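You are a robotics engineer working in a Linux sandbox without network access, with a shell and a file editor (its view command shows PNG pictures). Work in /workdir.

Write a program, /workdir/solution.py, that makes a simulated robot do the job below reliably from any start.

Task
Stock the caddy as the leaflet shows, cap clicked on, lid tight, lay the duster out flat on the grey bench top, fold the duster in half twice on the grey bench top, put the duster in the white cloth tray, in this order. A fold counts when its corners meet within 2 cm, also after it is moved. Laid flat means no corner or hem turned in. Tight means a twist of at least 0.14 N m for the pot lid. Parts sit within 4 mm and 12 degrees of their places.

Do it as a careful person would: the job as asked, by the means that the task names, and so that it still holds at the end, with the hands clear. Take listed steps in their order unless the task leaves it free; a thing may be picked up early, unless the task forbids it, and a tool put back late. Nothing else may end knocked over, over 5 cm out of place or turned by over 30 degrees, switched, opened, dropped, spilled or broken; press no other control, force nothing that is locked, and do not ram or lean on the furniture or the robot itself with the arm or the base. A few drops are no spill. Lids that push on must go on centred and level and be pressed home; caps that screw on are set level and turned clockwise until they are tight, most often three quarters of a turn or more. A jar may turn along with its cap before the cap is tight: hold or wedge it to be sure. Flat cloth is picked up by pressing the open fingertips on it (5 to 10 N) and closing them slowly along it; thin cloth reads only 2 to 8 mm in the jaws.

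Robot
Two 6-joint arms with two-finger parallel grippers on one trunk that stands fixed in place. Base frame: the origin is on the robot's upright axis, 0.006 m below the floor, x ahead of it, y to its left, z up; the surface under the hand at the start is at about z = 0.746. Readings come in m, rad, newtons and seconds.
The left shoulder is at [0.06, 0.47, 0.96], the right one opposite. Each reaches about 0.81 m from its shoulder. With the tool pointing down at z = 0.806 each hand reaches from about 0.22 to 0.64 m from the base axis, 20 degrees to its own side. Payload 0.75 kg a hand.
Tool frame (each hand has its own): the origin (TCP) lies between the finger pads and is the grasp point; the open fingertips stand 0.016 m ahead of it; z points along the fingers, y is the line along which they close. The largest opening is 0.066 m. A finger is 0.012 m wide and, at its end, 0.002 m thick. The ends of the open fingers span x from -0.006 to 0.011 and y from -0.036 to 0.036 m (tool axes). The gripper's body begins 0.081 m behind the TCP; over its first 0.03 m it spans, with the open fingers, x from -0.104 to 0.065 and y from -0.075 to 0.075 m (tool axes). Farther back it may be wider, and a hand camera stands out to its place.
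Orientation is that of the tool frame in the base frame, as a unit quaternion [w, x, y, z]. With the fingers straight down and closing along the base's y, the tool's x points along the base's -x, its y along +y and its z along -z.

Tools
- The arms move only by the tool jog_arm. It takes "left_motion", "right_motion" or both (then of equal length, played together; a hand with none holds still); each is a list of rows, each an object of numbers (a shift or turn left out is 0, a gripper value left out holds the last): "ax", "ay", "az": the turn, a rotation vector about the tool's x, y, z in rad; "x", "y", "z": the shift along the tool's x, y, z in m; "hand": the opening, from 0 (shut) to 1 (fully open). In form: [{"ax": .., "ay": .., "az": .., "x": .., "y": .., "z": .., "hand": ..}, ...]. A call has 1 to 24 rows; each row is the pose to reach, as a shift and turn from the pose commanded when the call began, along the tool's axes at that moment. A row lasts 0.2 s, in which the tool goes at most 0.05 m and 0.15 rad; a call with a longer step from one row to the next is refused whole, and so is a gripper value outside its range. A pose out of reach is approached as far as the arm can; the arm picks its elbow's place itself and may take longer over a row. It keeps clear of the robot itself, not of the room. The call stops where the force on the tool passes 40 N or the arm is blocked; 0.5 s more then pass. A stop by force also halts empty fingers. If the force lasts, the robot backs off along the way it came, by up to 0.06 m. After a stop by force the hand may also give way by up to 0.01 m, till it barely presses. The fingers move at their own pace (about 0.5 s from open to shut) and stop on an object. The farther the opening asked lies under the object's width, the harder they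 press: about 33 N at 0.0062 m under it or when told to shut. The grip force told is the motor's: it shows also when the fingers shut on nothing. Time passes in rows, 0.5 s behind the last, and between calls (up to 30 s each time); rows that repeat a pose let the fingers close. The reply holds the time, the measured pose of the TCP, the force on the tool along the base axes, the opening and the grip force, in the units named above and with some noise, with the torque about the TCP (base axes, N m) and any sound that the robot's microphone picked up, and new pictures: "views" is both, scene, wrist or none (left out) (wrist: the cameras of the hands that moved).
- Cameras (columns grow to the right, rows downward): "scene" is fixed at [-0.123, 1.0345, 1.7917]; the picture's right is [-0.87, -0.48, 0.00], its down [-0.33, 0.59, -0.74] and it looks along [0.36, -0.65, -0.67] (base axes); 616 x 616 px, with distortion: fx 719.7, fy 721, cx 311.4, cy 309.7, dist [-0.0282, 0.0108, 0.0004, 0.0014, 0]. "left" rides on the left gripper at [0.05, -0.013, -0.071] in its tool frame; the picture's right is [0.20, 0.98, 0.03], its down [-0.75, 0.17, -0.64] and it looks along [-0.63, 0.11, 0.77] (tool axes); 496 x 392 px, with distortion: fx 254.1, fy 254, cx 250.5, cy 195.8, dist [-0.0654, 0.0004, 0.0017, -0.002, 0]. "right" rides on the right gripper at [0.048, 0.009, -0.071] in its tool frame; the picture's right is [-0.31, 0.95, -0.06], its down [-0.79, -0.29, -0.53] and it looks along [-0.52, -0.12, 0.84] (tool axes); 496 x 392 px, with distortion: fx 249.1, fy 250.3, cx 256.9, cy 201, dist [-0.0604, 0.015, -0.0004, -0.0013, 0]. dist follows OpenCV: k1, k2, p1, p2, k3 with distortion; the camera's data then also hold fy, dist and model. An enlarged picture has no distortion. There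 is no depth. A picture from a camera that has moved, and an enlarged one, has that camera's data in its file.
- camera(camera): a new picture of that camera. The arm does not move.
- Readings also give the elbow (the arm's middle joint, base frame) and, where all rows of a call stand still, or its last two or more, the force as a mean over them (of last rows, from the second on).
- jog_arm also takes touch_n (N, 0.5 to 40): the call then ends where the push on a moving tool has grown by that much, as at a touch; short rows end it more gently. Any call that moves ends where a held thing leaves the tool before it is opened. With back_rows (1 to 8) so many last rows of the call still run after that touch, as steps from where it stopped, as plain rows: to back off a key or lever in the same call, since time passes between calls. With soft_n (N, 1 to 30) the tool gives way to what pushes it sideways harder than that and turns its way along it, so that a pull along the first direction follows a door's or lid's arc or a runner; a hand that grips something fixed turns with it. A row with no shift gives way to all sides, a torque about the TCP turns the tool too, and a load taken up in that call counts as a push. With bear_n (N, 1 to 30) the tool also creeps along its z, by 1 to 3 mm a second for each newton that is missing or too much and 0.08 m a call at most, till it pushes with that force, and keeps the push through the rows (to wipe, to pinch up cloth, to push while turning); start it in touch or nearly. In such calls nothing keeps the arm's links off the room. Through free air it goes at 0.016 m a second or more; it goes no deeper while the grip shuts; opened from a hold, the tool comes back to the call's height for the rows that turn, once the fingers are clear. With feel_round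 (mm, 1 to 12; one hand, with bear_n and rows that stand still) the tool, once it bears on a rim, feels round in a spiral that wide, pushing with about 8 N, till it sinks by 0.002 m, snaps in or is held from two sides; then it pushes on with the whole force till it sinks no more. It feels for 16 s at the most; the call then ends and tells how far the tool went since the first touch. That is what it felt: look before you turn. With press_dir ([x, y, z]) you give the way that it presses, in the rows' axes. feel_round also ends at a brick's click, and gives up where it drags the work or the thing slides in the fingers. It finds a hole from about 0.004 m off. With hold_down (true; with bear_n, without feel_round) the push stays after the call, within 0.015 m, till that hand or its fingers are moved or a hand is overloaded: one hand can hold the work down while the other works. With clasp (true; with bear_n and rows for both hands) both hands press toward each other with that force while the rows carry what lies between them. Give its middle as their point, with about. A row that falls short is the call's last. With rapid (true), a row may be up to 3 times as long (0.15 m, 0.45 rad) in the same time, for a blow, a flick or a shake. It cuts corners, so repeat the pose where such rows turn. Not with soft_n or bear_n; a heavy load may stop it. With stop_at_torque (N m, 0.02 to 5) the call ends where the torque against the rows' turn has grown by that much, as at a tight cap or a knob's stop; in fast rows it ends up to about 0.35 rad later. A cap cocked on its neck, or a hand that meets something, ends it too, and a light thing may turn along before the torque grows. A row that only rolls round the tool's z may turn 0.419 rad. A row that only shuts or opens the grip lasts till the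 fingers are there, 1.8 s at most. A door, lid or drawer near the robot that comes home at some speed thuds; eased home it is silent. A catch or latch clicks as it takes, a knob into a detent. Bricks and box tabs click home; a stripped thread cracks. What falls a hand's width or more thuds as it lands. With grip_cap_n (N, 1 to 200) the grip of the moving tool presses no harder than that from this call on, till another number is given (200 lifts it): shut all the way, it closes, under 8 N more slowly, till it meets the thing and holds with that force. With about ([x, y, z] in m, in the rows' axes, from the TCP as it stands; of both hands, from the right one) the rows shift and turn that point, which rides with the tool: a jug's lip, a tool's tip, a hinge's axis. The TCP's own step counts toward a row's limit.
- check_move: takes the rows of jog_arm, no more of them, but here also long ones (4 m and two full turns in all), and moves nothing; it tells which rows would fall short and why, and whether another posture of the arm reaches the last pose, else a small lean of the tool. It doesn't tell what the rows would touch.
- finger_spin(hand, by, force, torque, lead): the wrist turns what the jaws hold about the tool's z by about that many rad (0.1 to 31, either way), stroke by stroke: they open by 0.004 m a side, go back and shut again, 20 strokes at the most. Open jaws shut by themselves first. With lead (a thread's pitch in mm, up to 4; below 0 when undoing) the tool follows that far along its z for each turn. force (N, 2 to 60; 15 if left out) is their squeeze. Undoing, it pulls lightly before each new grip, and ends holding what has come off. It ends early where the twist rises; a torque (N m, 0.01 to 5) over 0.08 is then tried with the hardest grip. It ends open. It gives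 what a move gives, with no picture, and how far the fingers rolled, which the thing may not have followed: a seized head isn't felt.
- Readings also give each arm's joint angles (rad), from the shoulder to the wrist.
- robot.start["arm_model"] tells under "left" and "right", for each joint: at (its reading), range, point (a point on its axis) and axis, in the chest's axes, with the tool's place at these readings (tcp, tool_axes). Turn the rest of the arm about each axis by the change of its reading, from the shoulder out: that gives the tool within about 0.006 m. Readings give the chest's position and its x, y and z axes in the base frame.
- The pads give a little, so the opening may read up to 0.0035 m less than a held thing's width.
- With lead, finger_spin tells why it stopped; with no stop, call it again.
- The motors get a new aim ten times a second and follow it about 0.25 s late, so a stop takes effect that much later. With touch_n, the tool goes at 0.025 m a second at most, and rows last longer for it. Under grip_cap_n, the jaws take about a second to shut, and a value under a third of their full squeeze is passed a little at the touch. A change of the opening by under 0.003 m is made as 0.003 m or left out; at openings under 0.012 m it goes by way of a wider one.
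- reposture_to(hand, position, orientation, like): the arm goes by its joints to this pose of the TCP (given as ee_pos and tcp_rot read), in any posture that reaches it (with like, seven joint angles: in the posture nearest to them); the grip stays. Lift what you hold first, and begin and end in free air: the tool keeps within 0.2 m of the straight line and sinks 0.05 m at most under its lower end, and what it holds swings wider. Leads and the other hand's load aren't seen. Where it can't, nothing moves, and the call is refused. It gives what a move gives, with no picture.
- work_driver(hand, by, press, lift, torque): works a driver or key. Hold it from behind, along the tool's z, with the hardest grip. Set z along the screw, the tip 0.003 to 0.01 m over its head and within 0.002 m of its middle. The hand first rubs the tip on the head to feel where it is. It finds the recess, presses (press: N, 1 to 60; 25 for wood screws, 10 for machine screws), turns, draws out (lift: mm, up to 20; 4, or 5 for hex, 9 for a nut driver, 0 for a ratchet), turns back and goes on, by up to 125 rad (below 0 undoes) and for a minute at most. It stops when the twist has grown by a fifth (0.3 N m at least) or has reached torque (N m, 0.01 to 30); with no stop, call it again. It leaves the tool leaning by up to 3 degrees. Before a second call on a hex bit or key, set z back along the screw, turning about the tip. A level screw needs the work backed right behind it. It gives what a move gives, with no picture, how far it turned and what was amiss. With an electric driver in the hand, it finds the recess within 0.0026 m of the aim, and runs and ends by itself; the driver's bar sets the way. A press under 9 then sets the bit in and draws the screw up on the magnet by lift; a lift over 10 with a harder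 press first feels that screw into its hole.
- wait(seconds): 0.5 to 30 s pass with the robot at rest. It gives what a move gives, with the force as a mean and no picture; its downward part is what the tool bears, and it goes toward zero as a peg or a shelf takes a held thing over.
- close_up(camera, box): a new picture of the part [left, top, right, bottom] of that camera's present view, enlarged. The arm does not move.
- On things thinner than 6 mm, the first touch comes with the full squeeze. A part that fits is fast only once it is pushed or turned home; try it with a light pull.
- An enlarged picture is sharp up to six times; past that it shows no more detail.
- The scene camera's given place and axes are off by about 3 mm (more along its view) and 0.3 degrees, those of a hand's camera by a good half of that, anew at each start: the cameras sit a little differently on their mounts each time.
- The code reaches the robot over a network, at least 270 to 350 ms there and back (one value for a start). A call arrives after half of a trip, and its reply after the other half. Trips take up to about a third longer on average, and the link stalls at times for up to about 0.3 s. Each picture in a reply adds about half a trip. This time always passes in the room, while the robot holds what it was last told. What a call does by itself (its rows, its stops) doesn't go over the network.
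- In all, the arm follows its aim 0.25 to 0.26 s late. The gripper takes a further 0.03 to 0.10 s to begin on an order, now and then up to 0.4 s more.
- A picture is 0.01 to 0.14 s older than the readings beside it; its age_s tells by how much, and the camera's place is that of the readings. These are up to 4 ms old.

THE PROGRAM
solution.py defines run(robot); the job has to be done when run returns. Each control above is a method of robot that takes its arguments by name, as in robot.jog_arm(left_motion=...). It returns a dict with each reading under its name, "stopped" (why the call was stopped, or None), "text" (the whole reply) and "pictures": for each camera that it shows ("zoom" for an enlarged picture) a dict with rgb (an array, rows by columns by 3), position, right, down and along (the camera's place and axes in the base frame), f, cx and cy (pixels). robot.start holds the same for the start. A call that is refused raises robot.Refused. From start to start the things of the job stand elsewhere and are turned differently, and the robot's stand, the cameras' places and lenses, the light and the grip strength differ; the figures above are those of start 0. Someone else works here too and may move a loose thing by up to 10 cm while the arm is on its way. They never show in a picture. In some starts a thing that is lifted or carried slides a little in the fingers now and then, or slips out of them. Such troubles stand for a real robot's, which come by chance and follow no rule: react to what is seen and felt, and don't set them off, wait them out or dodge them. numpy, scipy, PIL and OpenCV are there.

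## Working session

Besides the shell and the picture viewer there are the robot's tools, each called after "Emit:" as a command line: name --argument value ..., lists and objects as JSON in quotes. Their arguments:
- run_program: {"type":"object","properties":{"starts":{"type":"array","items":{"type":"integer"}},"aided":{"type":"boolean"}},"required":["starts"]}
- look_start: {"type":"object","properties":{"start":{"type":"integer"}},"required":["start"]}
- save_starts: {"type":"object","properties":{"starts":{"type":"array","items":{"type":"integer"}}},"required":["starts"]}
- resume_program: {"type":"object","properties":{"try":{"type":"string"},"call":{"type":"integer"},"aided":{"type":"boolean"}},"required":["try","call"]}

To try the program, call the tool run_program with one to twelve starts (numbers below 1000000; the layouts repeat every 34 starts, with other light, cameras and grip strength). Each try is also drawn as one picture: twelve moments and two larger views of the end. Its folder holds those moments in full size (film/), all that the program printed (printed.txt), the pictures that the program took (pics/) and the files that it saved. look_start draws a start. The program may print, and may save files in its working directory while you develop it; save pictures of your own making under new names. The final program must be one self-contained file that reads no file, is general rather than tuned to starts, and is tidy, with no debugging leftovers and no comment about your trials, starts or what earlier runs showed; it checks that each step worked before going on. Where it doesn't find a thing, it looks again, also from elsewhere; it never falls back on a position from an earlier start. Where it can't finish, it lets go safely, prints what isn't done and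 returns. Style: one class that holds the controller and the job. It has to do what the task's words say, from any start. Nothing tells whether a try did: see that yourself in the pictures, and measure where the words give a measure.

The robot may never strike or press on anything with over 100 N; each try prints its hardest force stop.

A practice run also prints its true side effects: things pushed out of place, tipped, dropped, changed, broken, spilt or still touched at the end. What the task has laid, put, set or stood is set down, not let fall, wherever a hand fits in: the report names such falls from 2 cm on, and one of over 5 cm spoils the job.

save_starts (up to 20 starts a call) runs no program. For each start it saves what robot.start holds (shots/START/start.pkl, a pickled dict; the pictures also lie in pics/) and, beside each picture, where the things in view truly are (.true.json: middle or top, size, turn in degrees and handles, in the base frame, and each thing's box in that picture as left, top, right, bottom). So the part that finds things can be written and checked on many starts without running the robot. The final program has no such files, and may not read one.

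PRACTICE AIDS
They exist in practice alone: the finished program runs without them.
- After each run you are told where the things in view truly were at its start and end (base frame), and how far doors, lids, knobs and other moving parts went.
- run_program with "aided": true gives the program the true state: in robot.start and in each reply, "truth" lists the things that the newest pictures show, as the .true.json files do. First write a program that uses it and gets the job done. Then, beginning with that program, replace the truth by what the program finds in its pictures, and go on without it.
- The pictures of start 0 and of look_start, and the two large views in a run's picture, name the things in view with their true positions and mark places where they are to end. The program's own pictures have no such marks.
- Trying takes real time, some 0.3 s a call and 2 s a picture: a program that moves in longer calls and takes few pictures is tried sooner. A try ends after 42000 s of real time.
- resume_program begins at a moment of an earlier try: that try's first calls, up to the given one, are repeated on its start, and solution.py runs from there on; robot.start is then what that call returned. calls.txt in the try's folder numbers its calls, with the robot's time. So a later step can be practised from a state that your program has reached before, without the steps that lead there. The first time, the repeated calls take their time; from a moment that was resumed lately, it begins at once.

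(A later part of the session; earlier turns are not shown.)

View /workdir/tmp/o.png

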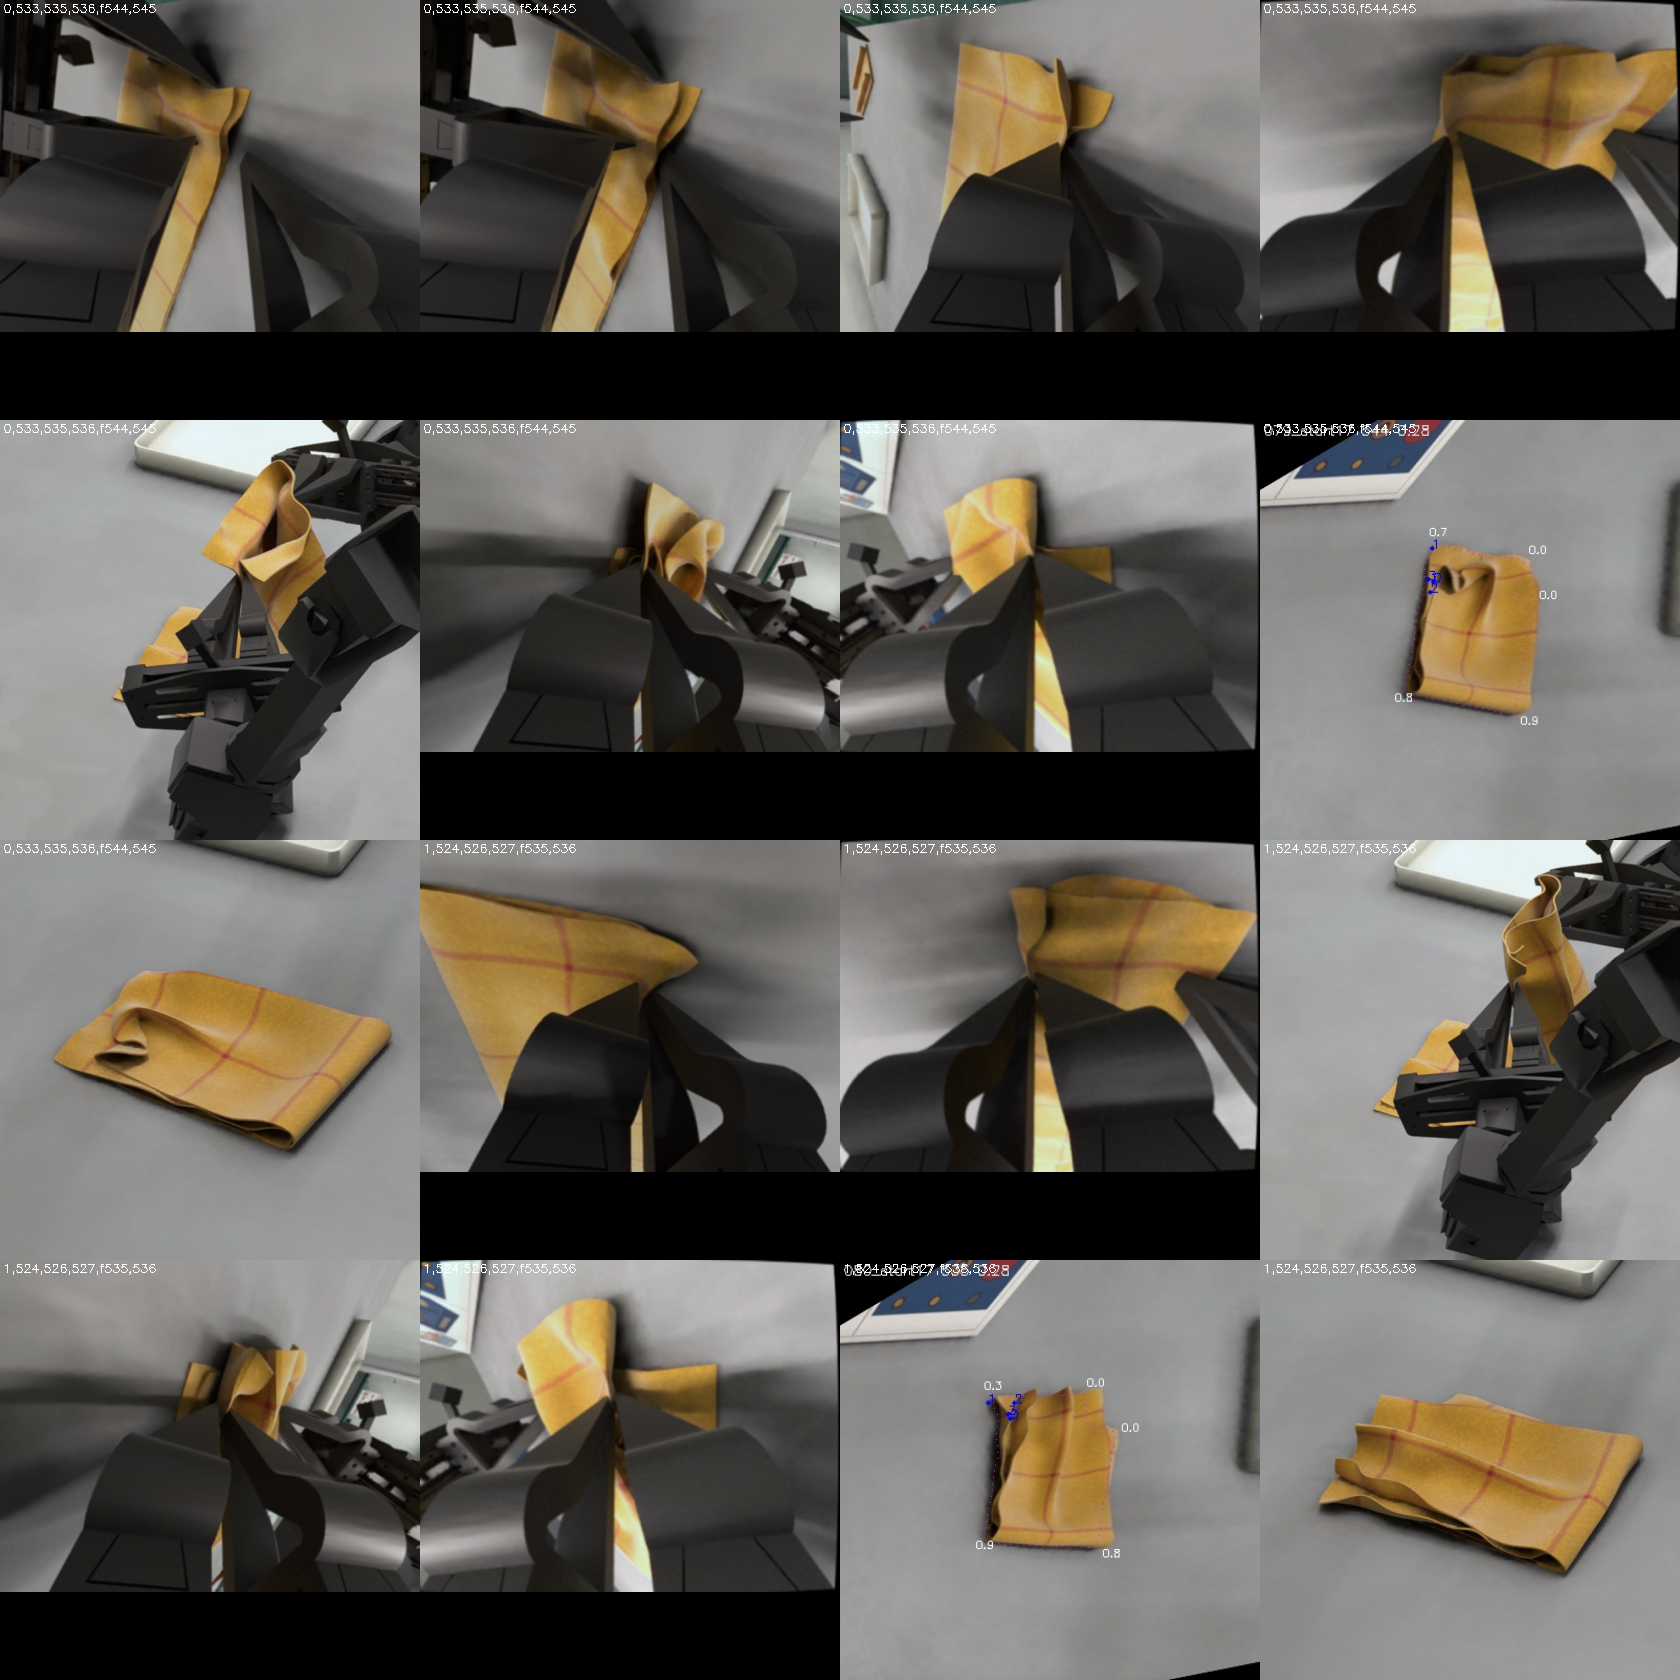

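```bash
cd /workdir && for r in 06[3-9] 07[0-4]; do for d in runs/${r}_start17; do echo "$d $(grep VARIANT $d/notes.txt | cut -c1-110) $(grep GAP $d/notes.txt | tail -1 | sed 's/.*| //')"; done; done; ls -lt tmp/w*.py | head -12
```

```text
runs/063_start17 VARIANT slant=.7,w=.042,fh=7.,ia=.008,ib=.005,inset=.036 (0.51, 16) [[596, 136, 4], [255, 50, 6], [251, 59, 0], [595, 145, 1]] ('GAP', [9, 11, 351, 354, 353, 353])
runs/064_start17 VARIANT slant=.7,w=.042,fh=7.,ia=.008,ib=.005,inset=.036 (0.51, 16) [[597, 133, 5], [255, 51, 6], [251, 59, 0], [596, 142, 1]] ('GAP', [9, 10, 351, 354, 353, 352])
runs/065_start17 VARIANT w=.04,f=7. (0.51, 17) [[605, 62, 5], [254, 70, 6], [252, 80, 0], [607, 71, 1]] ('GAP', [10, 11, 351, 355, 353, 353])
runs/066_start17 VARIANT slant=.7,w=.042,fh=7.,ia=.008,ib=.005,inset=.036 (0.51, 17) [[617, 61, 5], [267, 67, 6], [265, 77, 0], [619, 70, 1]] ('GAP', [10, 11, 350, 354, 352, 352])
runs/067_start17 VARIANT l=dict(),r=dict(d='side',s=.02,w=.056) (0.47, 27) [[352, 174, 16], [338, -141, 7], [327, -131, 14], [361, 203, 4]] ('GAP', [32, 16, 315, 335, 306, 344])
runs/068_start17 VARIANT l=dict(o=-.008,tilt=0,f=7.,w=.06),r=dict(d='diag',o=-.018,tilt=0,f=7.,w=.06) (0.47, 28) [[361, 167, 2], [333, -137, 7], [315, -134, 3], [360, 170, 0]] ('GAP', [3, 18, 305, 307, 304, 308])
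runs/069_start17 VARIANT w=.05,sl=.027,sr=.02 (0.26, 26) [[318, 87, 0], [324, 82, 10], [335, 89, 3], [306, 71, 0]] ('GAP', [20, 14, 12, 34, 17, 23])
runs/070_start17 VARIANT l='top',r='top',sl=.027,sr=.018,f=7. (0.25, 27) [[460, 70, 6], [438, 78, 0], [451, 80, 0], [459, 75, 1]] ('GAP', [7, 13, 24, 9, 14, 21])
runs/071_start17 VARIANT l='side',r='top',wl=.052,sr=.018,f=7. (0.51, 16) [[608, 64, 4], [256, 57, 6], [254, 66, 0], [609, 73, 1]] ('GAP', [9, 11, 352, 355, 354, 353])
runs/072_start17 VARIANT o=.007,L=0,sl=.027,sr=.018,f=7.,P=[(.22,.142,0),(.15,.117,0),(.1,.087,0),(.04,.04,0),(0,.012,0)] (0.28, 27) [[423, 72, 10], [441, 73, 0], [472, 50, 1], [446, 54, 9]] ('GAP', [29, 38, 20, 27, 54, 21])
runs/073_start17 VARIANT o=.007,L=0,sl=.027,sr=.018,f=7.,P=[(.235,.142,0),(.185,.11,0),(.14,.07,0),(.09,.025,0),(0,.012,0)] (0.26, 26) [[427, 90, 12], [438, 59, 0], [447, 80, 0], [431, 93, 8]] ('GAP', [6, 22, 35, 22, 25, 35])
runs/074_start17 VARIANT w=.042,psi=.25,il=.04,cl=.03,ir=.025,dl=.024,dr=.014,drag=.06,H=.17,H2=.11 (0.26, 26) [[580, 99, 5], [579, 91, 22], [579, 98, 25], [584, 102, 1]] ('GAP', [6, 7, 18, 24, 20, 24])
-rw-r--r-- 1 agent agent 3166 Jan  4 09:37 tmp/w9.py
-rw-r--r-- 1 agent agent 2895 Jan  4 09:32 tmp/w8.py
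-rw-r--r-- 1 agent agent 1498 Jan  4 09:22 tmp/w7.py
-rw-r--r-- 1 agent agent 2066 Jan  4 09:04 tmp/w6.py
-rw-r--r-- 1 agent agent 1863 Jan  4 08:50 tmp/w5.py
-rw-r--r-- 1 agent agent 3616 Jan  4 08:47 tmp/w4.py
-rw-r--r-- 1 agent agent  384 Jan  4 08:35 tmp/w3.py
-rw-r--r-- 1 agent agent  238 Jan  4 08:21 tmp/w2.py
-rw-r--r-- 1 agent agent  377 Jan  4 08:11 tmp/w1.py
```

```bash
cd /workdir && cat tmp/w7.py; C=5 W=340 tmp/g.sh 069 070 072 073 | grep -v 'cloth area 0.49' | cut -c1-170
```

```text
STATE='/workdir/runs/062_start17/state_488_fold1.pkl'
def fold(j, rim, site):
    F=j.frame_of(rim, site[:3,0])@pose(np.eye(3),V['o']*EX);R=F[:3,:3];half=np.ptp(carry(inverse(F),rim_box(rim))[:,1])/2;st={}
    def mv(x,h,lean=0): return site@pose(about_y(-lean),[x,0,h])@inverse(F)
    def at(*a): return {k:mv(*a)@t for k,t in st.items()}
    L=V['L']
    for h in HANDS: st[h]=j.stance(h,F[:3,3]-SENSE[h]*(half-V['s'+h[0]])*R[:,1],R[:,0],[mv(0,.015,L)],F)[1]
    st=j.take_aim(st,rim);j.touch_down(st,.066);j.gather(st,.066,V['f'])
    j.snap('pinched',F[:3,3],(.25,.15,.03))
    j.place['duster']=site
    j.sweep([j.raised(st,.12),at(.26,.177)],.016);j.snap('hanging',carry(site,[.25,0,0]),(.2,.2,.2))
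    P=V['P'];j.sweep([at(x,h,l*L) for x,h,l in P[:3]],.016);j.snap('drag',carry(site,[.17,0,0]),(.2,.2,.1))
    j.sweep([at(x,h,l*L) for x,h,l in P[3:]],.016);j.snap('down',carry(site,[.08,0,0]),(.2,.2,.03))
    j.play({h:[j.aim[h]]*4 for h in HANDS},dict.fromkeys(HANDS,.025))
    j.sweep([j.raised(at(-.01,.04,L),0,{h:-SENSE[h]*.03*EY for h in HANDS}),j.raised(at(0,.09,0),0,{h:-SENSE[h]*.1*EY for h in HANDS})],touching=False)
    j.place["duster"] = shifted(site, .08 * site[:3, 0])
def experiment(j):
    V.update(next_variant())
    rim=j.see_duster()
    j.swivel(rim,j.frame_of(rim,EY),pose(about_z(-.04),[.43,.0,j.level]));j.mark('turned')
    fold(j,j.see_duster(),pose(np.eye(3),[.3,0,j.level]))
    j.see_duster();j.snap('end',j.place['duster'][:3,3],(.2,.2,.02));j.mark('fold2')
VARIANT w=.05,sl=.027,sr=.02
[509 993.0] RESYNC left [ -0.81   2.13   5.14  23.55  -0.95 -25.32]
[509 993.0] RESYNC right [  0.4    4.11  -7.71 -24.56   0.65  30.41]
[511 996.2]    >> jog_arm stopped in row 4 (right hand): the force on the tool passed its limit at 40 N (the readings are from after the stop); the commanded pose is now 
[513 999.2] pinch left 0.05 3.5 0.0063 [ 2.7 -3.3 -3.6] [ 3.34 -1.95  8.13] [319.59  47.01] lean 0.5639
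[513 999.2] pinch right 0.05 3.5 0.004 [ 2.1  3.9 -2.4] [0.73 2.54 6.77] [320.39 -42.54] lean 0.5639
[514 999.2]    SNAP pinched [[638, 61, 5], [316, 66, 9], [315, 73, 5], [640, 69, 1]] [0.0063, 0.004] [10, 8]
[516 1005.3]    SNAP hanging [[254, 89, 11], [247, 66, 330], [246, 73, 327], [247, 82, 2]] [0.004, 0.004] [331, 330]
[518 1008.4]    SNAP touch [[254, 77, 3], [337, 66, 285], [336, 73, 282], [244, 79, 0]] [0.004, 0.004] [286, 285]
[520 1011.7]    SNAP drag [[306, 89, 2], [449, 64, 235], [448, 72, 232], [292, 76, 0]] [0.004, 0.004] [236, 236]
[522 1015.2]    SNAP far [[330, 90, 3], [561, 62, 149], [560, 70, 145], [317, 76, 0]] [0.004, 0.004] [150, 147]
[523 1015.2]  SNAP 
[524 1015.2]  SNAP 
[526 1021.6]    SNAP down [[319, 87, 4], [347, 79, 15], [345, 86, 11], [308, 71, 6]] [0.004, 0.004] [16, 12]
[532 1033.2] cloth area 0.253 sides [185. 137. 176. 141.] dent 17 | (0.26, 26) [[318, 87, 0], [324, 82, 10], [335, 89, 3], [306, 71, 0]] ('GAP', [20, 14, 12, 34, 17, 23])
[533 1033.2]    SNAP end [[318, 87, 0], [324, 82, 10], [335, 89, 3], [306, 71, 0]] [0.0659, 0.0659] [310, 295]
VARIANT l='top',r='top',sl=.027,sr=.018,f=7.
[512 999.5] pinch left 0.066 7.0 0.0038 [ 2.6 -3.9  5.8] [ 0.02 -3.01  5.71] [435.49  44.47] lean 0.56
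[512 999.5] pinch right 0.066 7.0 0.0036 [2.2 2.9 8.3] [-0.21  1.92  6.59] [436.92 -47.58] lean 0.56
[513 999.5]    SNAP pinched [[578, 62, 5], [291, 68, 6], [289, 77, 0], [581, 69, 1]] [0.0038, 0.0036] [5, 6]
[515 1004.6]    SNAP hanging [[581, 56, 25], [557, 58, 24], [564, 69, 21], [569, 59, 17]] [0.0038, 0.0036] [171, 175]
[517 1008.7]    SNAP drag [[517, 65, 4], [485, 74, 0], [502, 76, 0], [514, 70, 1]] [0.0038, 0.0036] [87, 86]
[518 1012.2]    >> jog_arm None | right hand out of reach, approached as far as the arm can: row 8 (row 8: joint 6 at its end (1 is at the shoulder); short by 0.008 m and
[519 1012.2]    SNAP down [[460, 70, 6], [438, 78, 0], [451, 80, 0], [459, 75, 1]] [0.0038, 0.0036] [20, 24]
[521 1015.5]    >> jog_arm None | left hand out of reach, approached as far as the arm can: row 1 (row 1: joint 6 at its end (1 is at the shoulder); short by 0.014 m and 
[523 1026.9] RESYNC right [ -5.81 -47.57  60.84  10.97 -30.88   1.57]
[525 1026.9] cloth area 0.249 sides [178. 136. 169. 144.] dent 8 | (0.25, 27) [[460, 70, 6], [438, 78, 0], [451, 80, 0], [459, 75, 1]] ('GAP', [7, 13, 24, 9, 14, 21])
[526 1026.9]    SNAP end [[460, 70, 6], [438, 78, 0], [451, 80, 0], [459, 75, 1]] [0.0659, 0.0655] [315, 304]
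VARIANT o=.007,L=0,sl=.027,sr=.018,f=7.,P=[(.22,.142,0),(.15,.117,0),(.1,.087,0),(.04,.04,0),(0,.012,0)]
[512 998.8] pinch left 0.066 7.0 0.0042 [ 0.7 -0.7  7.3] [ 0.92 -1.25  5.77] [440.18  40.02] lean 0.56
[512 998.8] pinch right 0.066 7.0 0.0036 [4.3 4.8 7.3] [2.04 3.31 6.99] [447.01 -53.29] lean 0.56
[513 998.8]    SNAP pinched [[564, 73, 3], [281, 47, 6], [275, 54, 0], [587, 62, 1]] [0.0042, 0.0036] [5, 6]
[515 1003.8]    SNAP hanging [[566, 71, 50], [545, 59, 12], [532, 42, 0], [566, 46, 19]] [0.004, 0.0036] [173, 176]
[517 1008.0]    SNAP drag [[481, 75, 9], [489, 74, 0], [531, 47, 2], [506, 56, 5]] [0.004, 0.0036] [87, 85]
[519 1011.3]    SNAP down [[422, 71, 11], [440, 73, 0], [471, 50, 1], [445, 54, 10]] [0.004, 0.0036] [16, 14]
[525 1028.5] cloth area 0.268 sides [203. 139. 185. 139.] dent 24 | (0.28, 27) [[423, 72, 10], [441, 73, 0], [472, 50, 1], [446, 54, 9]] ('GAP', [29, 38, 20, 27, 54, 21])
[526 1028.5]    SNAP end [[423, 72, 10], [441, 73, 0], [472, 50, 1], [446, 54, 9]] [0.0659, 0.0659] [309, 294]
VARIANT o=.007,L=0,sl=.027,sr=.018,f=7.,P=[(.235,.142,0),(.185,.11,0),(.14,.07,0),(.09,.025,0),(0,.012,0)]
[512 1003.3] pinch left 0.066 7.0 0.0038 [ 5.5 -5.4 -1.3] [ 0.19 -3.87  6.27] [440.72  41.02] lean 0.56
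[512 1003.3] pinch right 0.066 7.0 0.0069 [3.4 4.7 7.6] [0.7  3.51 6.96] [446.07 -51.23] lean 0.56
[513 1003.3]    SNAP pinched [[569, 71, 5], [286, 56, 6], [283, 65, 0], [572, 76, 1]] [0.0038, 0.0069] [6, 6]
[515 1008.4]    SNAP hanging [[565, 71, 47], [533, 62, 16], [538, 71, 12], [558, 73, 41]] [0.0038, 0.0027] [176, 177]
[517 1012.1]    SNAP drag [[533, 81, 13], [536, 45, 0], [552, 68, 0], [536, 83, 8]] [0.0038, 0.0027] [68, 66]
[519 1015.8]    SNAP down [[426, 90, 12], [437, 60, 0], [446, 80, 0], [429, 93, 7]] [0.0038, 0.0032] [15, 16]
[525 1028.5] cloth area 0.246 sides [172. 135. 171. 148.] dent 15 | (0.26, 26) [[427, 90, 12], [438, 59, 0], [447, 80, 0], [431, 93, 8]] ('GAP', [6, 22, 35, 22, 25, 35])
[526 1028.5]    SNAP end [[427, 90, 12], [438, 59, 0], [447, 80, 0], [431, 93, 8]] [0.0659, 0.0657] [309, 293]
```

View /workdir/tmp/o.png

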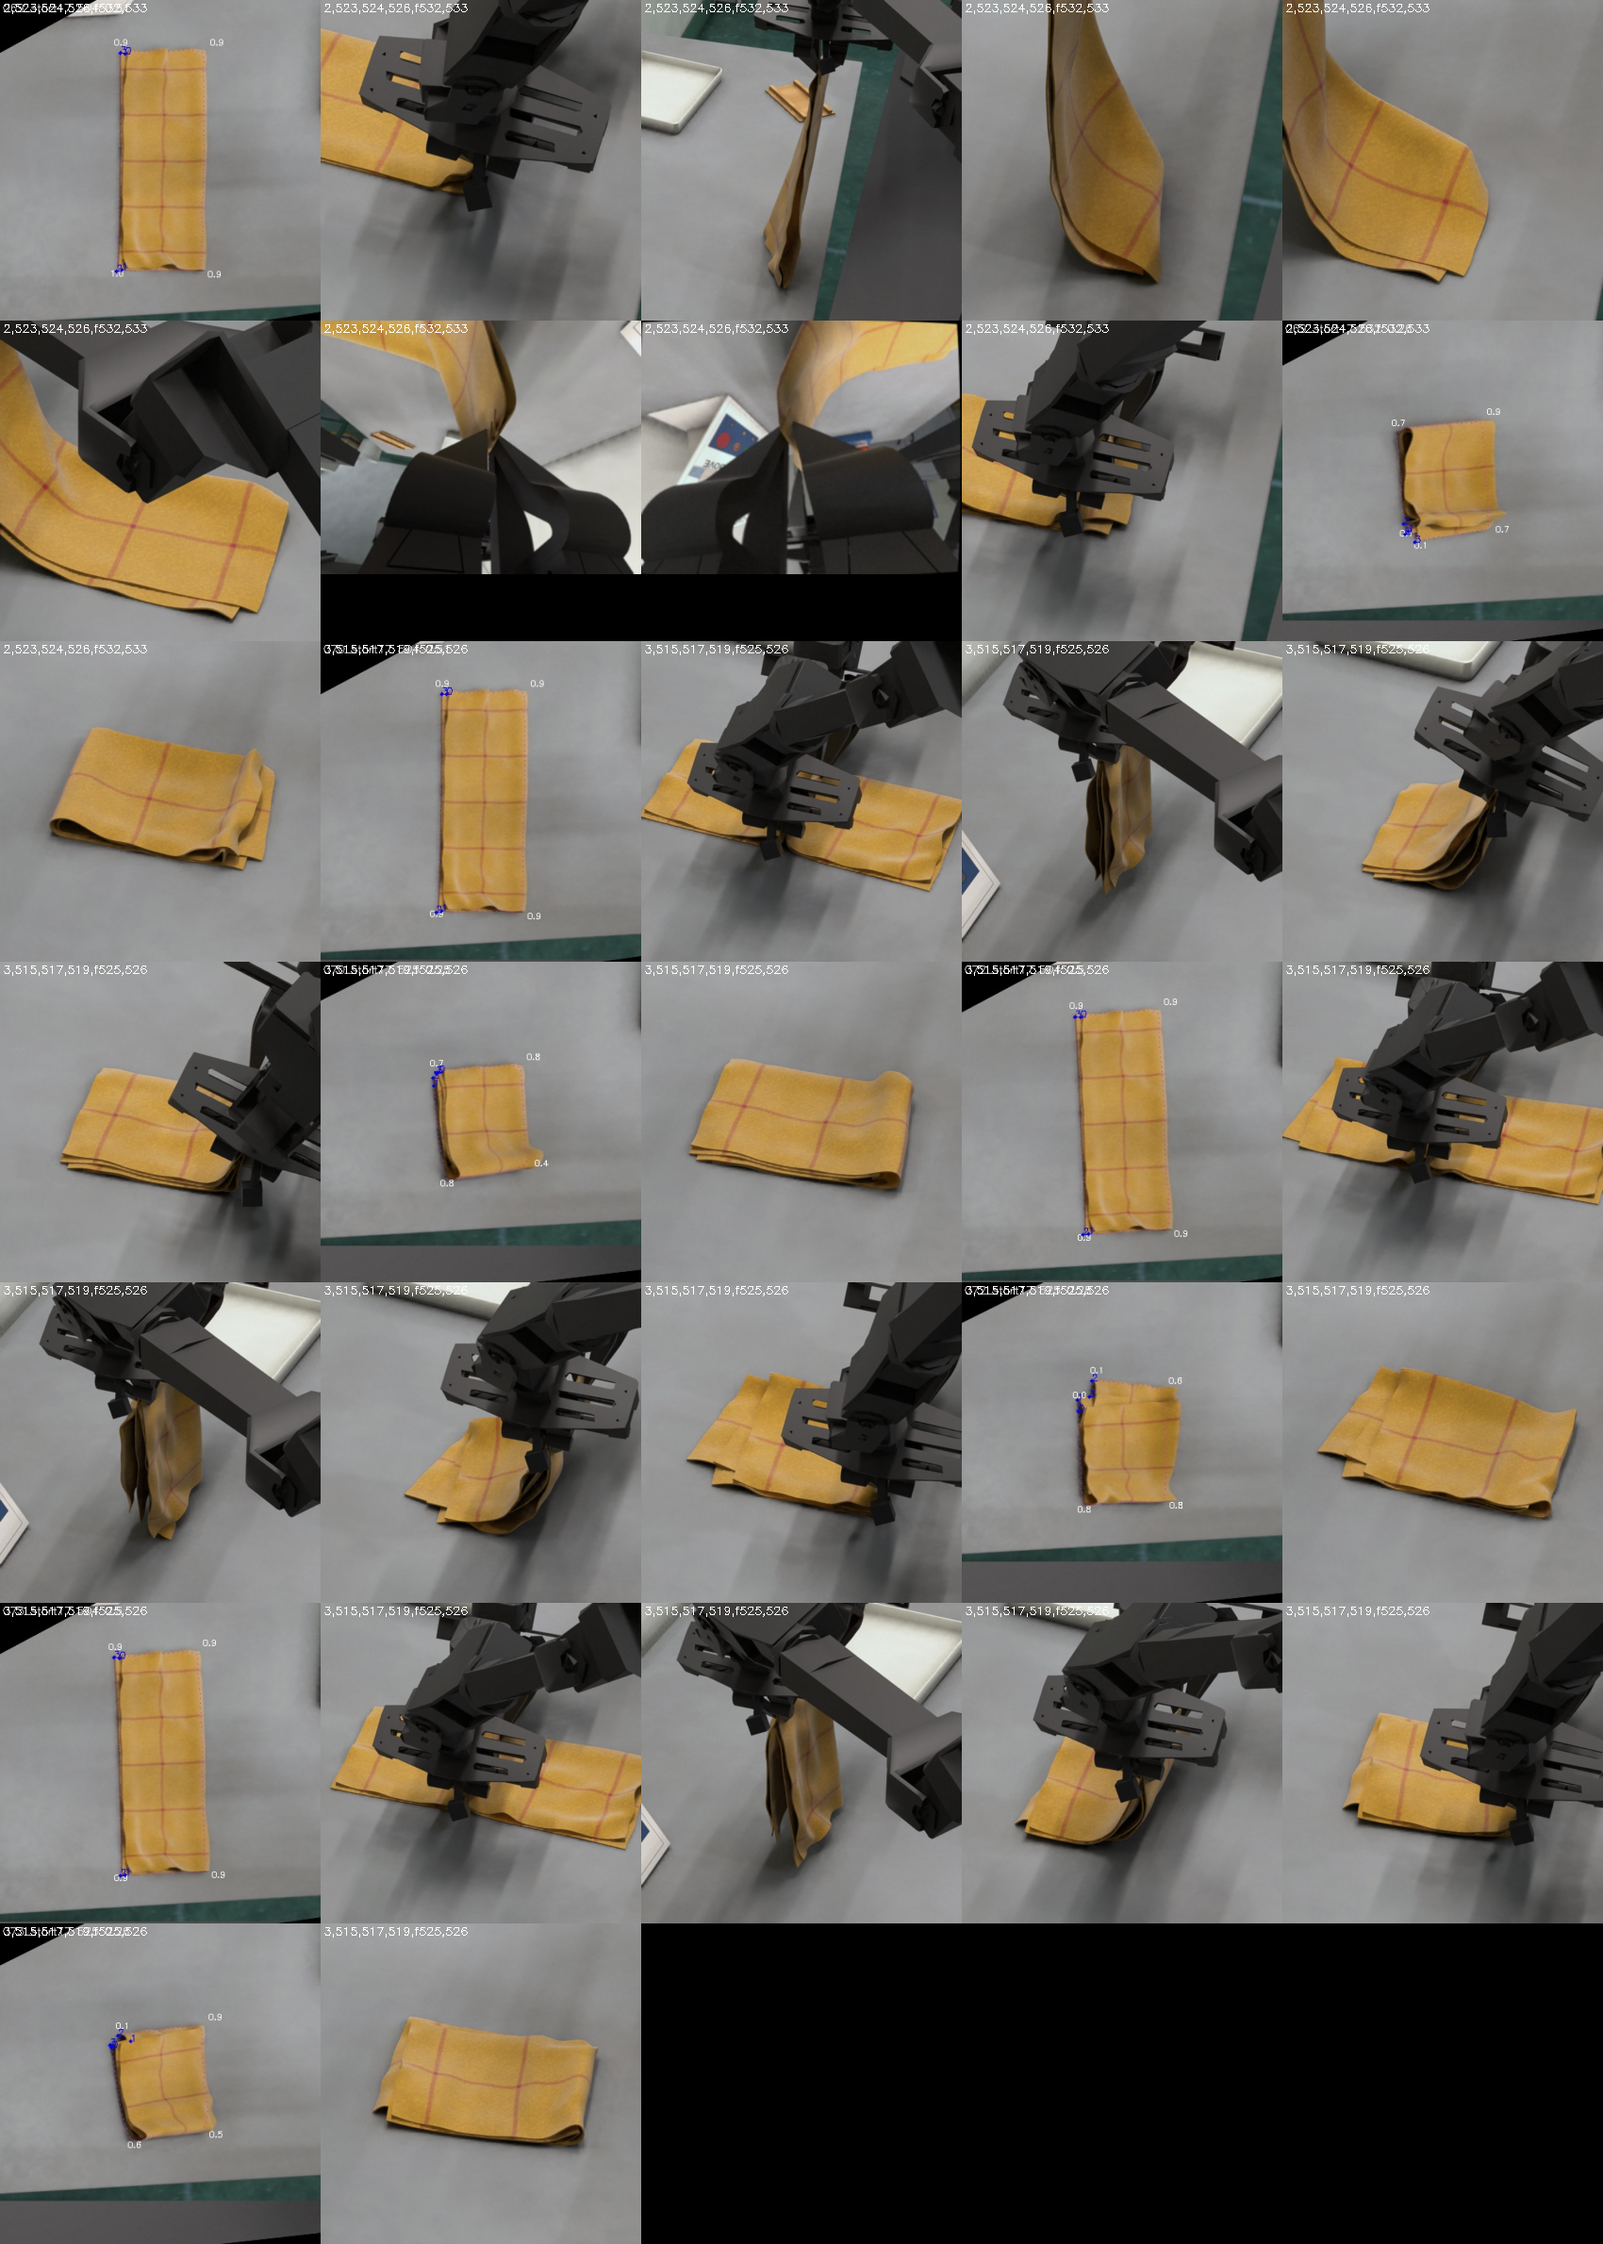

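```bash
cd /workdir && python - <<'E'
s=open('tmp/x3.py').read()
a=s.index("    j.note('clear'");b=s.index("def experiment")
s=s[:a]+'''    L,R=['left'],['right'];up={h:flips[h]*holds(0.)[h][:3,1] for h in HANDS};X=frame[:3,0]
    def opened(h,W,out,x,z=0.): return j.raised(holds(0.,out,z,[h]),0,{h:up[h]*W/2+x*X})
    def see(h): j.look(h);j.note(' SNAP ',j.own(),j.width(h),gap(j),j.force(h))
    h='right';w=.066;F=frames[h];out=-F[:3,0];C=carry(F,size*[-.5,.5,0])
    t=j.stance(h,C-V['ay']*F[:3,1]+(.005-w)*out,out,[pose(np.eye(3),w/2*out)],pose(F[:3,:3],C-(V['ay']-.02)*F[:3,1]))[1]
    tl={h:pose(turn(.04*np.cross(UP,out))@t[:3,:3],t[:3,3]+.002*UP)};ways={h:out}
    j.hover_over(j.raised(tl,.05,ways,w/2),w)
    j.touch_down(j.raised(tl,.002,ways,w/2),w);j.stroke(tl,np.r_[w,w,np.linspace(w,V['w'],5),V['w']],3.,ways)
    W=.028
    j.sweep([opened('left',W,.038,.02,.008)],.015,{'left':W},False)
    j.sweep([opened('left',W,.03,.02),opened('left',W,.004,.02)],.006);see('left')
    j.stroke(tl,np.linspace(V['w'],.066,4),1.,ways);j.sweep([j.raised(tl,.03,{h:.033*out-.025*F[:3,1]}),j.raised(tl,.06,{h:.025*out-.12*F[:3,1]})],touching=False)
    j.sweep([opened('left',W,0.,0.)],.006);see('left')
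    j.stroke(holds(0.,0,0,L),np.r_[np.linspace(W,0,6),0],0.,up);see('left')
    if V['slice']:
        W=V['W'];j.follow({h:j.route(h,j.posture(h,opened(h,W,.04,V['slice'],.02)[h]@pose(np.eye(3),-TIPS)))},{h:W})
        j.sweep([opened(h,W,V[h][1]+.004,V['slice']),opened(h,W,0.,0.)],.008);see(h)
        j.stroke(holds(0.,0,0,R),np.r_[np.linspace(W,0,6),0],0.,up);see(h)
    else:
        w=V[h][1]+.005;st=holds(0.,0,0.,[h],np.pi/2-V['tt']);ways={h:-flips[h]*unit(flat(st[h][:3,1]))}
        j.follow({h:j.route(h,j.posture(h,j.raised(st,.05,ways,w/2+.01)[h]@pose(np.eye(3),-TIPS)))},{h:w})
        j.pinch(st,w,V['f'],ways);see(h);V[h]=(V[h][0],V[h][1]-V['pull'])
        j.sweep([holds(0.,0,.004,[h])]);see(h)
    j.place['duster']=shifted(frame,size[0]/4*frame[:3,0])
    j.sweep([holds(a) for a in angles[1:7]],.014);j.snap('mid',j.place['duster'][:3,3],(.25,.2,.15))
    own=np.array(j.own())/1000;D=flat(own[own[:,2]<.03].mean(0)-own0);j.note('drag',D*1000)
    for h in HANDS: frames[h]=shifted(frames[h],D)
    V['H']=V['H2']
    j.sweep([holds(a,0,.035*np.sin(a)**4) for a in angles[7:]],.014)
    for h in HANDS: see(h)
    for h in HANDS[::-1]:
        j.play({h:[j.aim[h]]*3},{h:V['open']})
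        j.sweep([holds(np.pi,.04,.002,[h]),holds(np.pi,.07,.07,[h])],.012,touching=False)
'''+s[b:]
s=s.replace("    frames=dict.fromkeys","    own0=np.array(j.own())/1000;own0=own0[own0[:,0]>.42].mean(0)\n    frames=dict.fromkeys")
open('tmp/x4.py','w').write(s)
E
cat > tmp/queue.txt <<'E'
slice=.05,W=.03,ay=.026,w=.036,left=(.023,.022),right=(.023,.016),H=.16,H2=.125,open=.018
slice=0,tt=.04,f=5.,pull=.008,ay=.026,w=.036,left=(.023,.022),right=(.023,.033),H=.16,H2=.125,open=.018
E
python build.py tmp/x4.py
```

```text
(no output)
```

Emit:
resume_program --try "076_start17" --call 500 --aided true

```text
start 17: the program ran to its end; ended at 1087 s after 46 calls; force stops 0; side effects: none; picture: runs/081_start17/film.png
truly, at the start (base frame, m): care caddy middle [0.447, 0.421, 0.752], turned -176.0 degrees; spray can middle [0.344, 0.3, 0.787], turned -62.0 degrees; grease pot middle [0.417, 0.064, 0.763], turned -90.0 degrees; oil bottle middle [0.582, 0.212, 0.787], turned -16.0 degrees; wire brush middle [0.379, -0.407, 0.75], turned -100.0 degrees; brass rod middle [0.337, -0.397, 0.753], turned -137.0 degrees; polishing stone middle [0.29, -0.384, 0.749], turned -136.0 degrees; can cap middle [0.518, 0.177, 0.75], turned -3.0 degrees; pot lid middle [0.34, -0.014, 0.743], turned 128.0 degrees; duster middle [0.508, -0.099, 0.755], its own corners [[0.42, -0.053, 0.737], [0.438, -0.172, 0.737], [0.585, -0.078, 0.737], [0.544, 0.025, 0.737]], 28% lying open; grey bench top top [0.559, -0.054, 0.737], turned -87.0 degrees; white cloth tray top [0.609, -0.384, 0.741], turned -95.0 degrees; cloth tray middle [0.609, -0.384, 0.749], turned -95.0 degrees; tool rest middle [0.337, -0.456, 0.743], turned -137.0 degrees
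truly, at the end (base frame, m): care caddy middle [0.447, 0.422, 0.752], turned -177.0 degrees; spray can middle [0.511, 0.407, 0.794], turned -41.0 degrees; grease pot middle [0.389, 0.399, 0.77], turned 146.0 degrees; oil bottle middle [0.453, 0.404, 0.794], turned 2.0 degrees; wire brush middle [0.509, 0.456, 0.799], turned -177.0 degrees; brass rod middle [0.45, 0.453, 0.799], turned 21.0 degrees; polishing stone middle [0.386, 0.45, 0.794], turned 93.0 degrees; can cap middle [0.511, 0.407, 0.838], turned 19.0 degrees; pot lid middle [0.389, 0.399, 0.793], turned -70.0 degrees; duster middle [0.521, 0.037, 0.741], its own corners [[0.586, 0.121, 0.74], [0.582, 0.119, 0.741], [0.586, 0.12, 0.747], [0.586, 0.125, 0.738]], 26% lying open; grey bench top top [0.559, -0.054, 0.737], turned -87.0 degrees; white cloth tray top [0.609, -0.384, 0.741], turned -95.0 degrees; cloth tray middle [0.609, -0.384, 0.749], turned -95.0 degrees; tool rest middle [0.337, -0.456, 0.743], turned -137.0 degrees
```

Emit:
resume_program --try "076_start17" --call 500 --aided true

```text
start 17: the program ran to its end; ended at 1087 s after 48 calls; force stops 0; side effects: none; picture: runs/082_start17/film.png
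truly, at the start (base frame, m): care caddy middle [0.447, 0.421, 0.752], turned -176.0 degrees; spray can middle [0.344, 0.3, 0.787], turned -62.0 degrees; grease pot middle [0.417, 0.064, 0.763], turned -90.0 degrees; oil bottle middle [0.582, 0.212, 0.787], turned -16.0 degrees; wire brush middle [0.379, -0.407, 0.75], turned -100.0 degrees; brass rod middle [0.337, -0.397, 0.753], turned -137.0 degrees; polishing stone middle [0.29, -0.384, 0.749], turned -136.0 degrees; can cap middle [0.518, 0.177, 0.75], turned -3.0 degrees; pot lid middle [0.34, -0.014, 0.743], turned 128.0 degrees; duster middle [0.508, -0.099, 0.755], its own corners [[0.42, -0.053, 0.737], [0.438, -0.172, 0.737], [0.585, -0.078, 0.737], [0.544, 0.025, 0.737]], 28% lying open; grey bench top top [0.559, -0.054, 0.737], turned -87.0 degrees; white cloth tray top [0.609, -0.384, 0.741], turned -95.0 degrees; cloth tray middle [0.609, -0.384, 0.749], turned -95.0 degrees; tool rest middle [0.337, -0.456, 0.743], turned -137.0 degrees
truly, at the end (base frame, m): care caddy middle [0.447, 0.422, 0.752], turned -177.0 degrees; spray can middle [0.511, 0.407, 0.794], turned -41.0 degrees; grease pot middle [0.389, 0.399, 0.77], turned 146.0 degrees; oil bottle middle [0.453, 0.404, 0.794], turned 2.0 degrees; wire brush middle [0.509, 0.456, 0.799], turned -177.0 degrees; brass rod middle [0.45, 0.453, 0.799], turned 21.0 degrees; polishing stone middle [0.386, 0.45, 0.794], turned 93.0 degrees; can cap middle [0.511, 0.407, 0.838], turned 19.0 degrees; pot lid middle [0.389, 0.399, 0.793], turned -70.0 degrees; duster middle [0.506, -0.02, 0.742], its own corners [[0.589, 0.025, 0.742], [0.579, 0.058, 0.737], [0.59, 0.055, 0.743], [0.592, 0.028, 0.738]], 28% lying open; grey bench top top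 [0.559, -0.054, 0.737], turned -87.0 degrees; white cloth tray top [0.609, -0.384, 0.741], turned -95.0 degrees; cloth tray middle [0.609, -0.384, 0.749], turned -95.0 degrees; tool rest middle [0.337, -0.456, 0.743], turned -137.0 degrees
```

```bash
cd /workdir; C=5 W=380 tmp/g.sh 081 082 | grep -v 'cloth area 0.49'
```

```text
VARIANT slice=.05,W=.03,ay=.026,w=.036,left=(.023,.022),right=(.023,.016),H=.16,H2=.125,open=.018
[518 1017.4]  SNAP  [[585, 67, 5], [265, 66, 6], [270, 78, 0], [587, 76, 1]] 0.0273 3 [-4.6 10.9  7.4]
[522 1024.6]  SNAP  [[592, 67, 5], [245, 58, 9], [241, 67, 7], [594, 75, 1]] 0.0277 112 [ 3.3 -1.4 -1.6]
[524 1027.3]  SNAP  [[592, 67, 5], [250, 54, 25], [240, 67, 15], [594, 75, 1]] 0.0023 130 [ 0.6 -1.   4.3]
[528 1038.3]  SNAP  [[592, 64, 5], [250, 54, 25], [240, 66, 15], [593, 73, 1]] 0.03 75 [ 4.3 -0.7 -1.5]
[530 1041.0]  SNAP  [[592, 64, 5], [250, 54, 25], [240, 66, 16], [593, 73, 1]] 0.0025 85 [0.2 2.  3.4]
[532 1046.4]    SNAP mid [[585, 63, 5], [430, 65, 181], [419, 64, 193], [587, 72, 1]] [0.0025, 0.0023] [164, 163]
[532 1046.4] drag [-14.    0.5   0. ]
[534 1051.5]  SNAP  [[585, 64, 6], [577, 59, 20], [589, 50, 23], [588, 72, 1]] 0.0025 78 [-5.1  1.4  3.4]
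[535 1051.5]  SNAP  [[585, 64, 6], [577, 59, 20], [589, 50, 23], [588, 72, 1]] 0.0025 78 [-5.  -1.   2.6]
[545 1085.1] cloth area 0.252 sides [176. 140. 173. 142.] dent 6 | (0.26, 22) [[583, 121, 3], [579, 119, 4], [583, 120, 10], [583, 125, 1]] ('GAP', [4, 7, 4, 10, 7, 7])
[546 1085.1]    SNAP end [[583, 121, 3], [579, 119, 4], [583, 120, 10], [583, 125, 1]] [0.0659, 0.0659] [308, 303]
VARIANT slice=0,tt=.04,f=5.,pull=.008,ay=.026,w=.036,left=(.023,.022),right=(.023,.033),H=.16,H2=.125,open=.018
[518 1016.9]  SNAP  [[585, 67, 5], [263, 63, 3], [273, 78, 0], [586, 76, 1]] 0.0267 2 [-6.3 17.6 13.3]
[522 1023.8]  SNAP  [[595, 66, 5], [246, 55, 12], [242, 64, 12], [596, 74, 1]] 0.0277 108 [ 2.4 -2.9 -2.9]
[524 1026.5]  SNAP  [[595, 66, 5], [249, 55, 22], [243, 67, 13], [596, 74, 1]] 0.0032 129 [ 1.5 -1.8  4.6]
[529 1038.8] pinch right 0.038 5.0 0.0019 [ 3.   5.5 -2.1] [-2.   -2.43  1.49] [269.82 -29.08] lean 0.04
[530 1038.8]  SNAP  [[589, 54, 5], [249, 55, 22], [243, 66, 13], [592, 62, 1]] 0.0019 17 [ 3.   5.5 -2.1]
[532 1041.9]  SNAP  [[588, 52, 5], [249, 55, 22], [243, 67, 13], [590, 61, 1]] 0.0019 77 [-0.2  0.3  3.7]
[534 1047.2]    SNAP mid [[583, 53, 5], [429, 65, 180], [420, 65, 189], [585, 62, 1]] [0.0029, 0.0019] [162, 163]
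[534 1047.2] drag [-16.   -9.5   0. ]
[536 1052.3]  SNAP  [[582, 55, 5], [576, 51, 19], [587, 45, 22], [585, 61, 1]] 0.0032 76 [-5.4  2.7  1.8]
[537 1052.3]  SNAP  [[582, 55, 5], [576, 51, 19], [587, 45, 22], [585, 61, 1]] 0.0019 76 [-4.9 -2.2  3.4]
[547 1085.8] cloth area 0.268 sides [180. 168. 169. 140.] dent 23 | (0.28, 19) [[585, 25, 5], [576, 58, 0], [587, 55, 6], [588, 28, 1]] ('GAP', [5, 12, 34, 27, 30, 32])
[548 1085.8]    SNAP end [[585, 25, 5], [576, 58, 0], [587, 55, 6], [588, 28, 1]] [0.0657, 0.0659] [307, 305]
```

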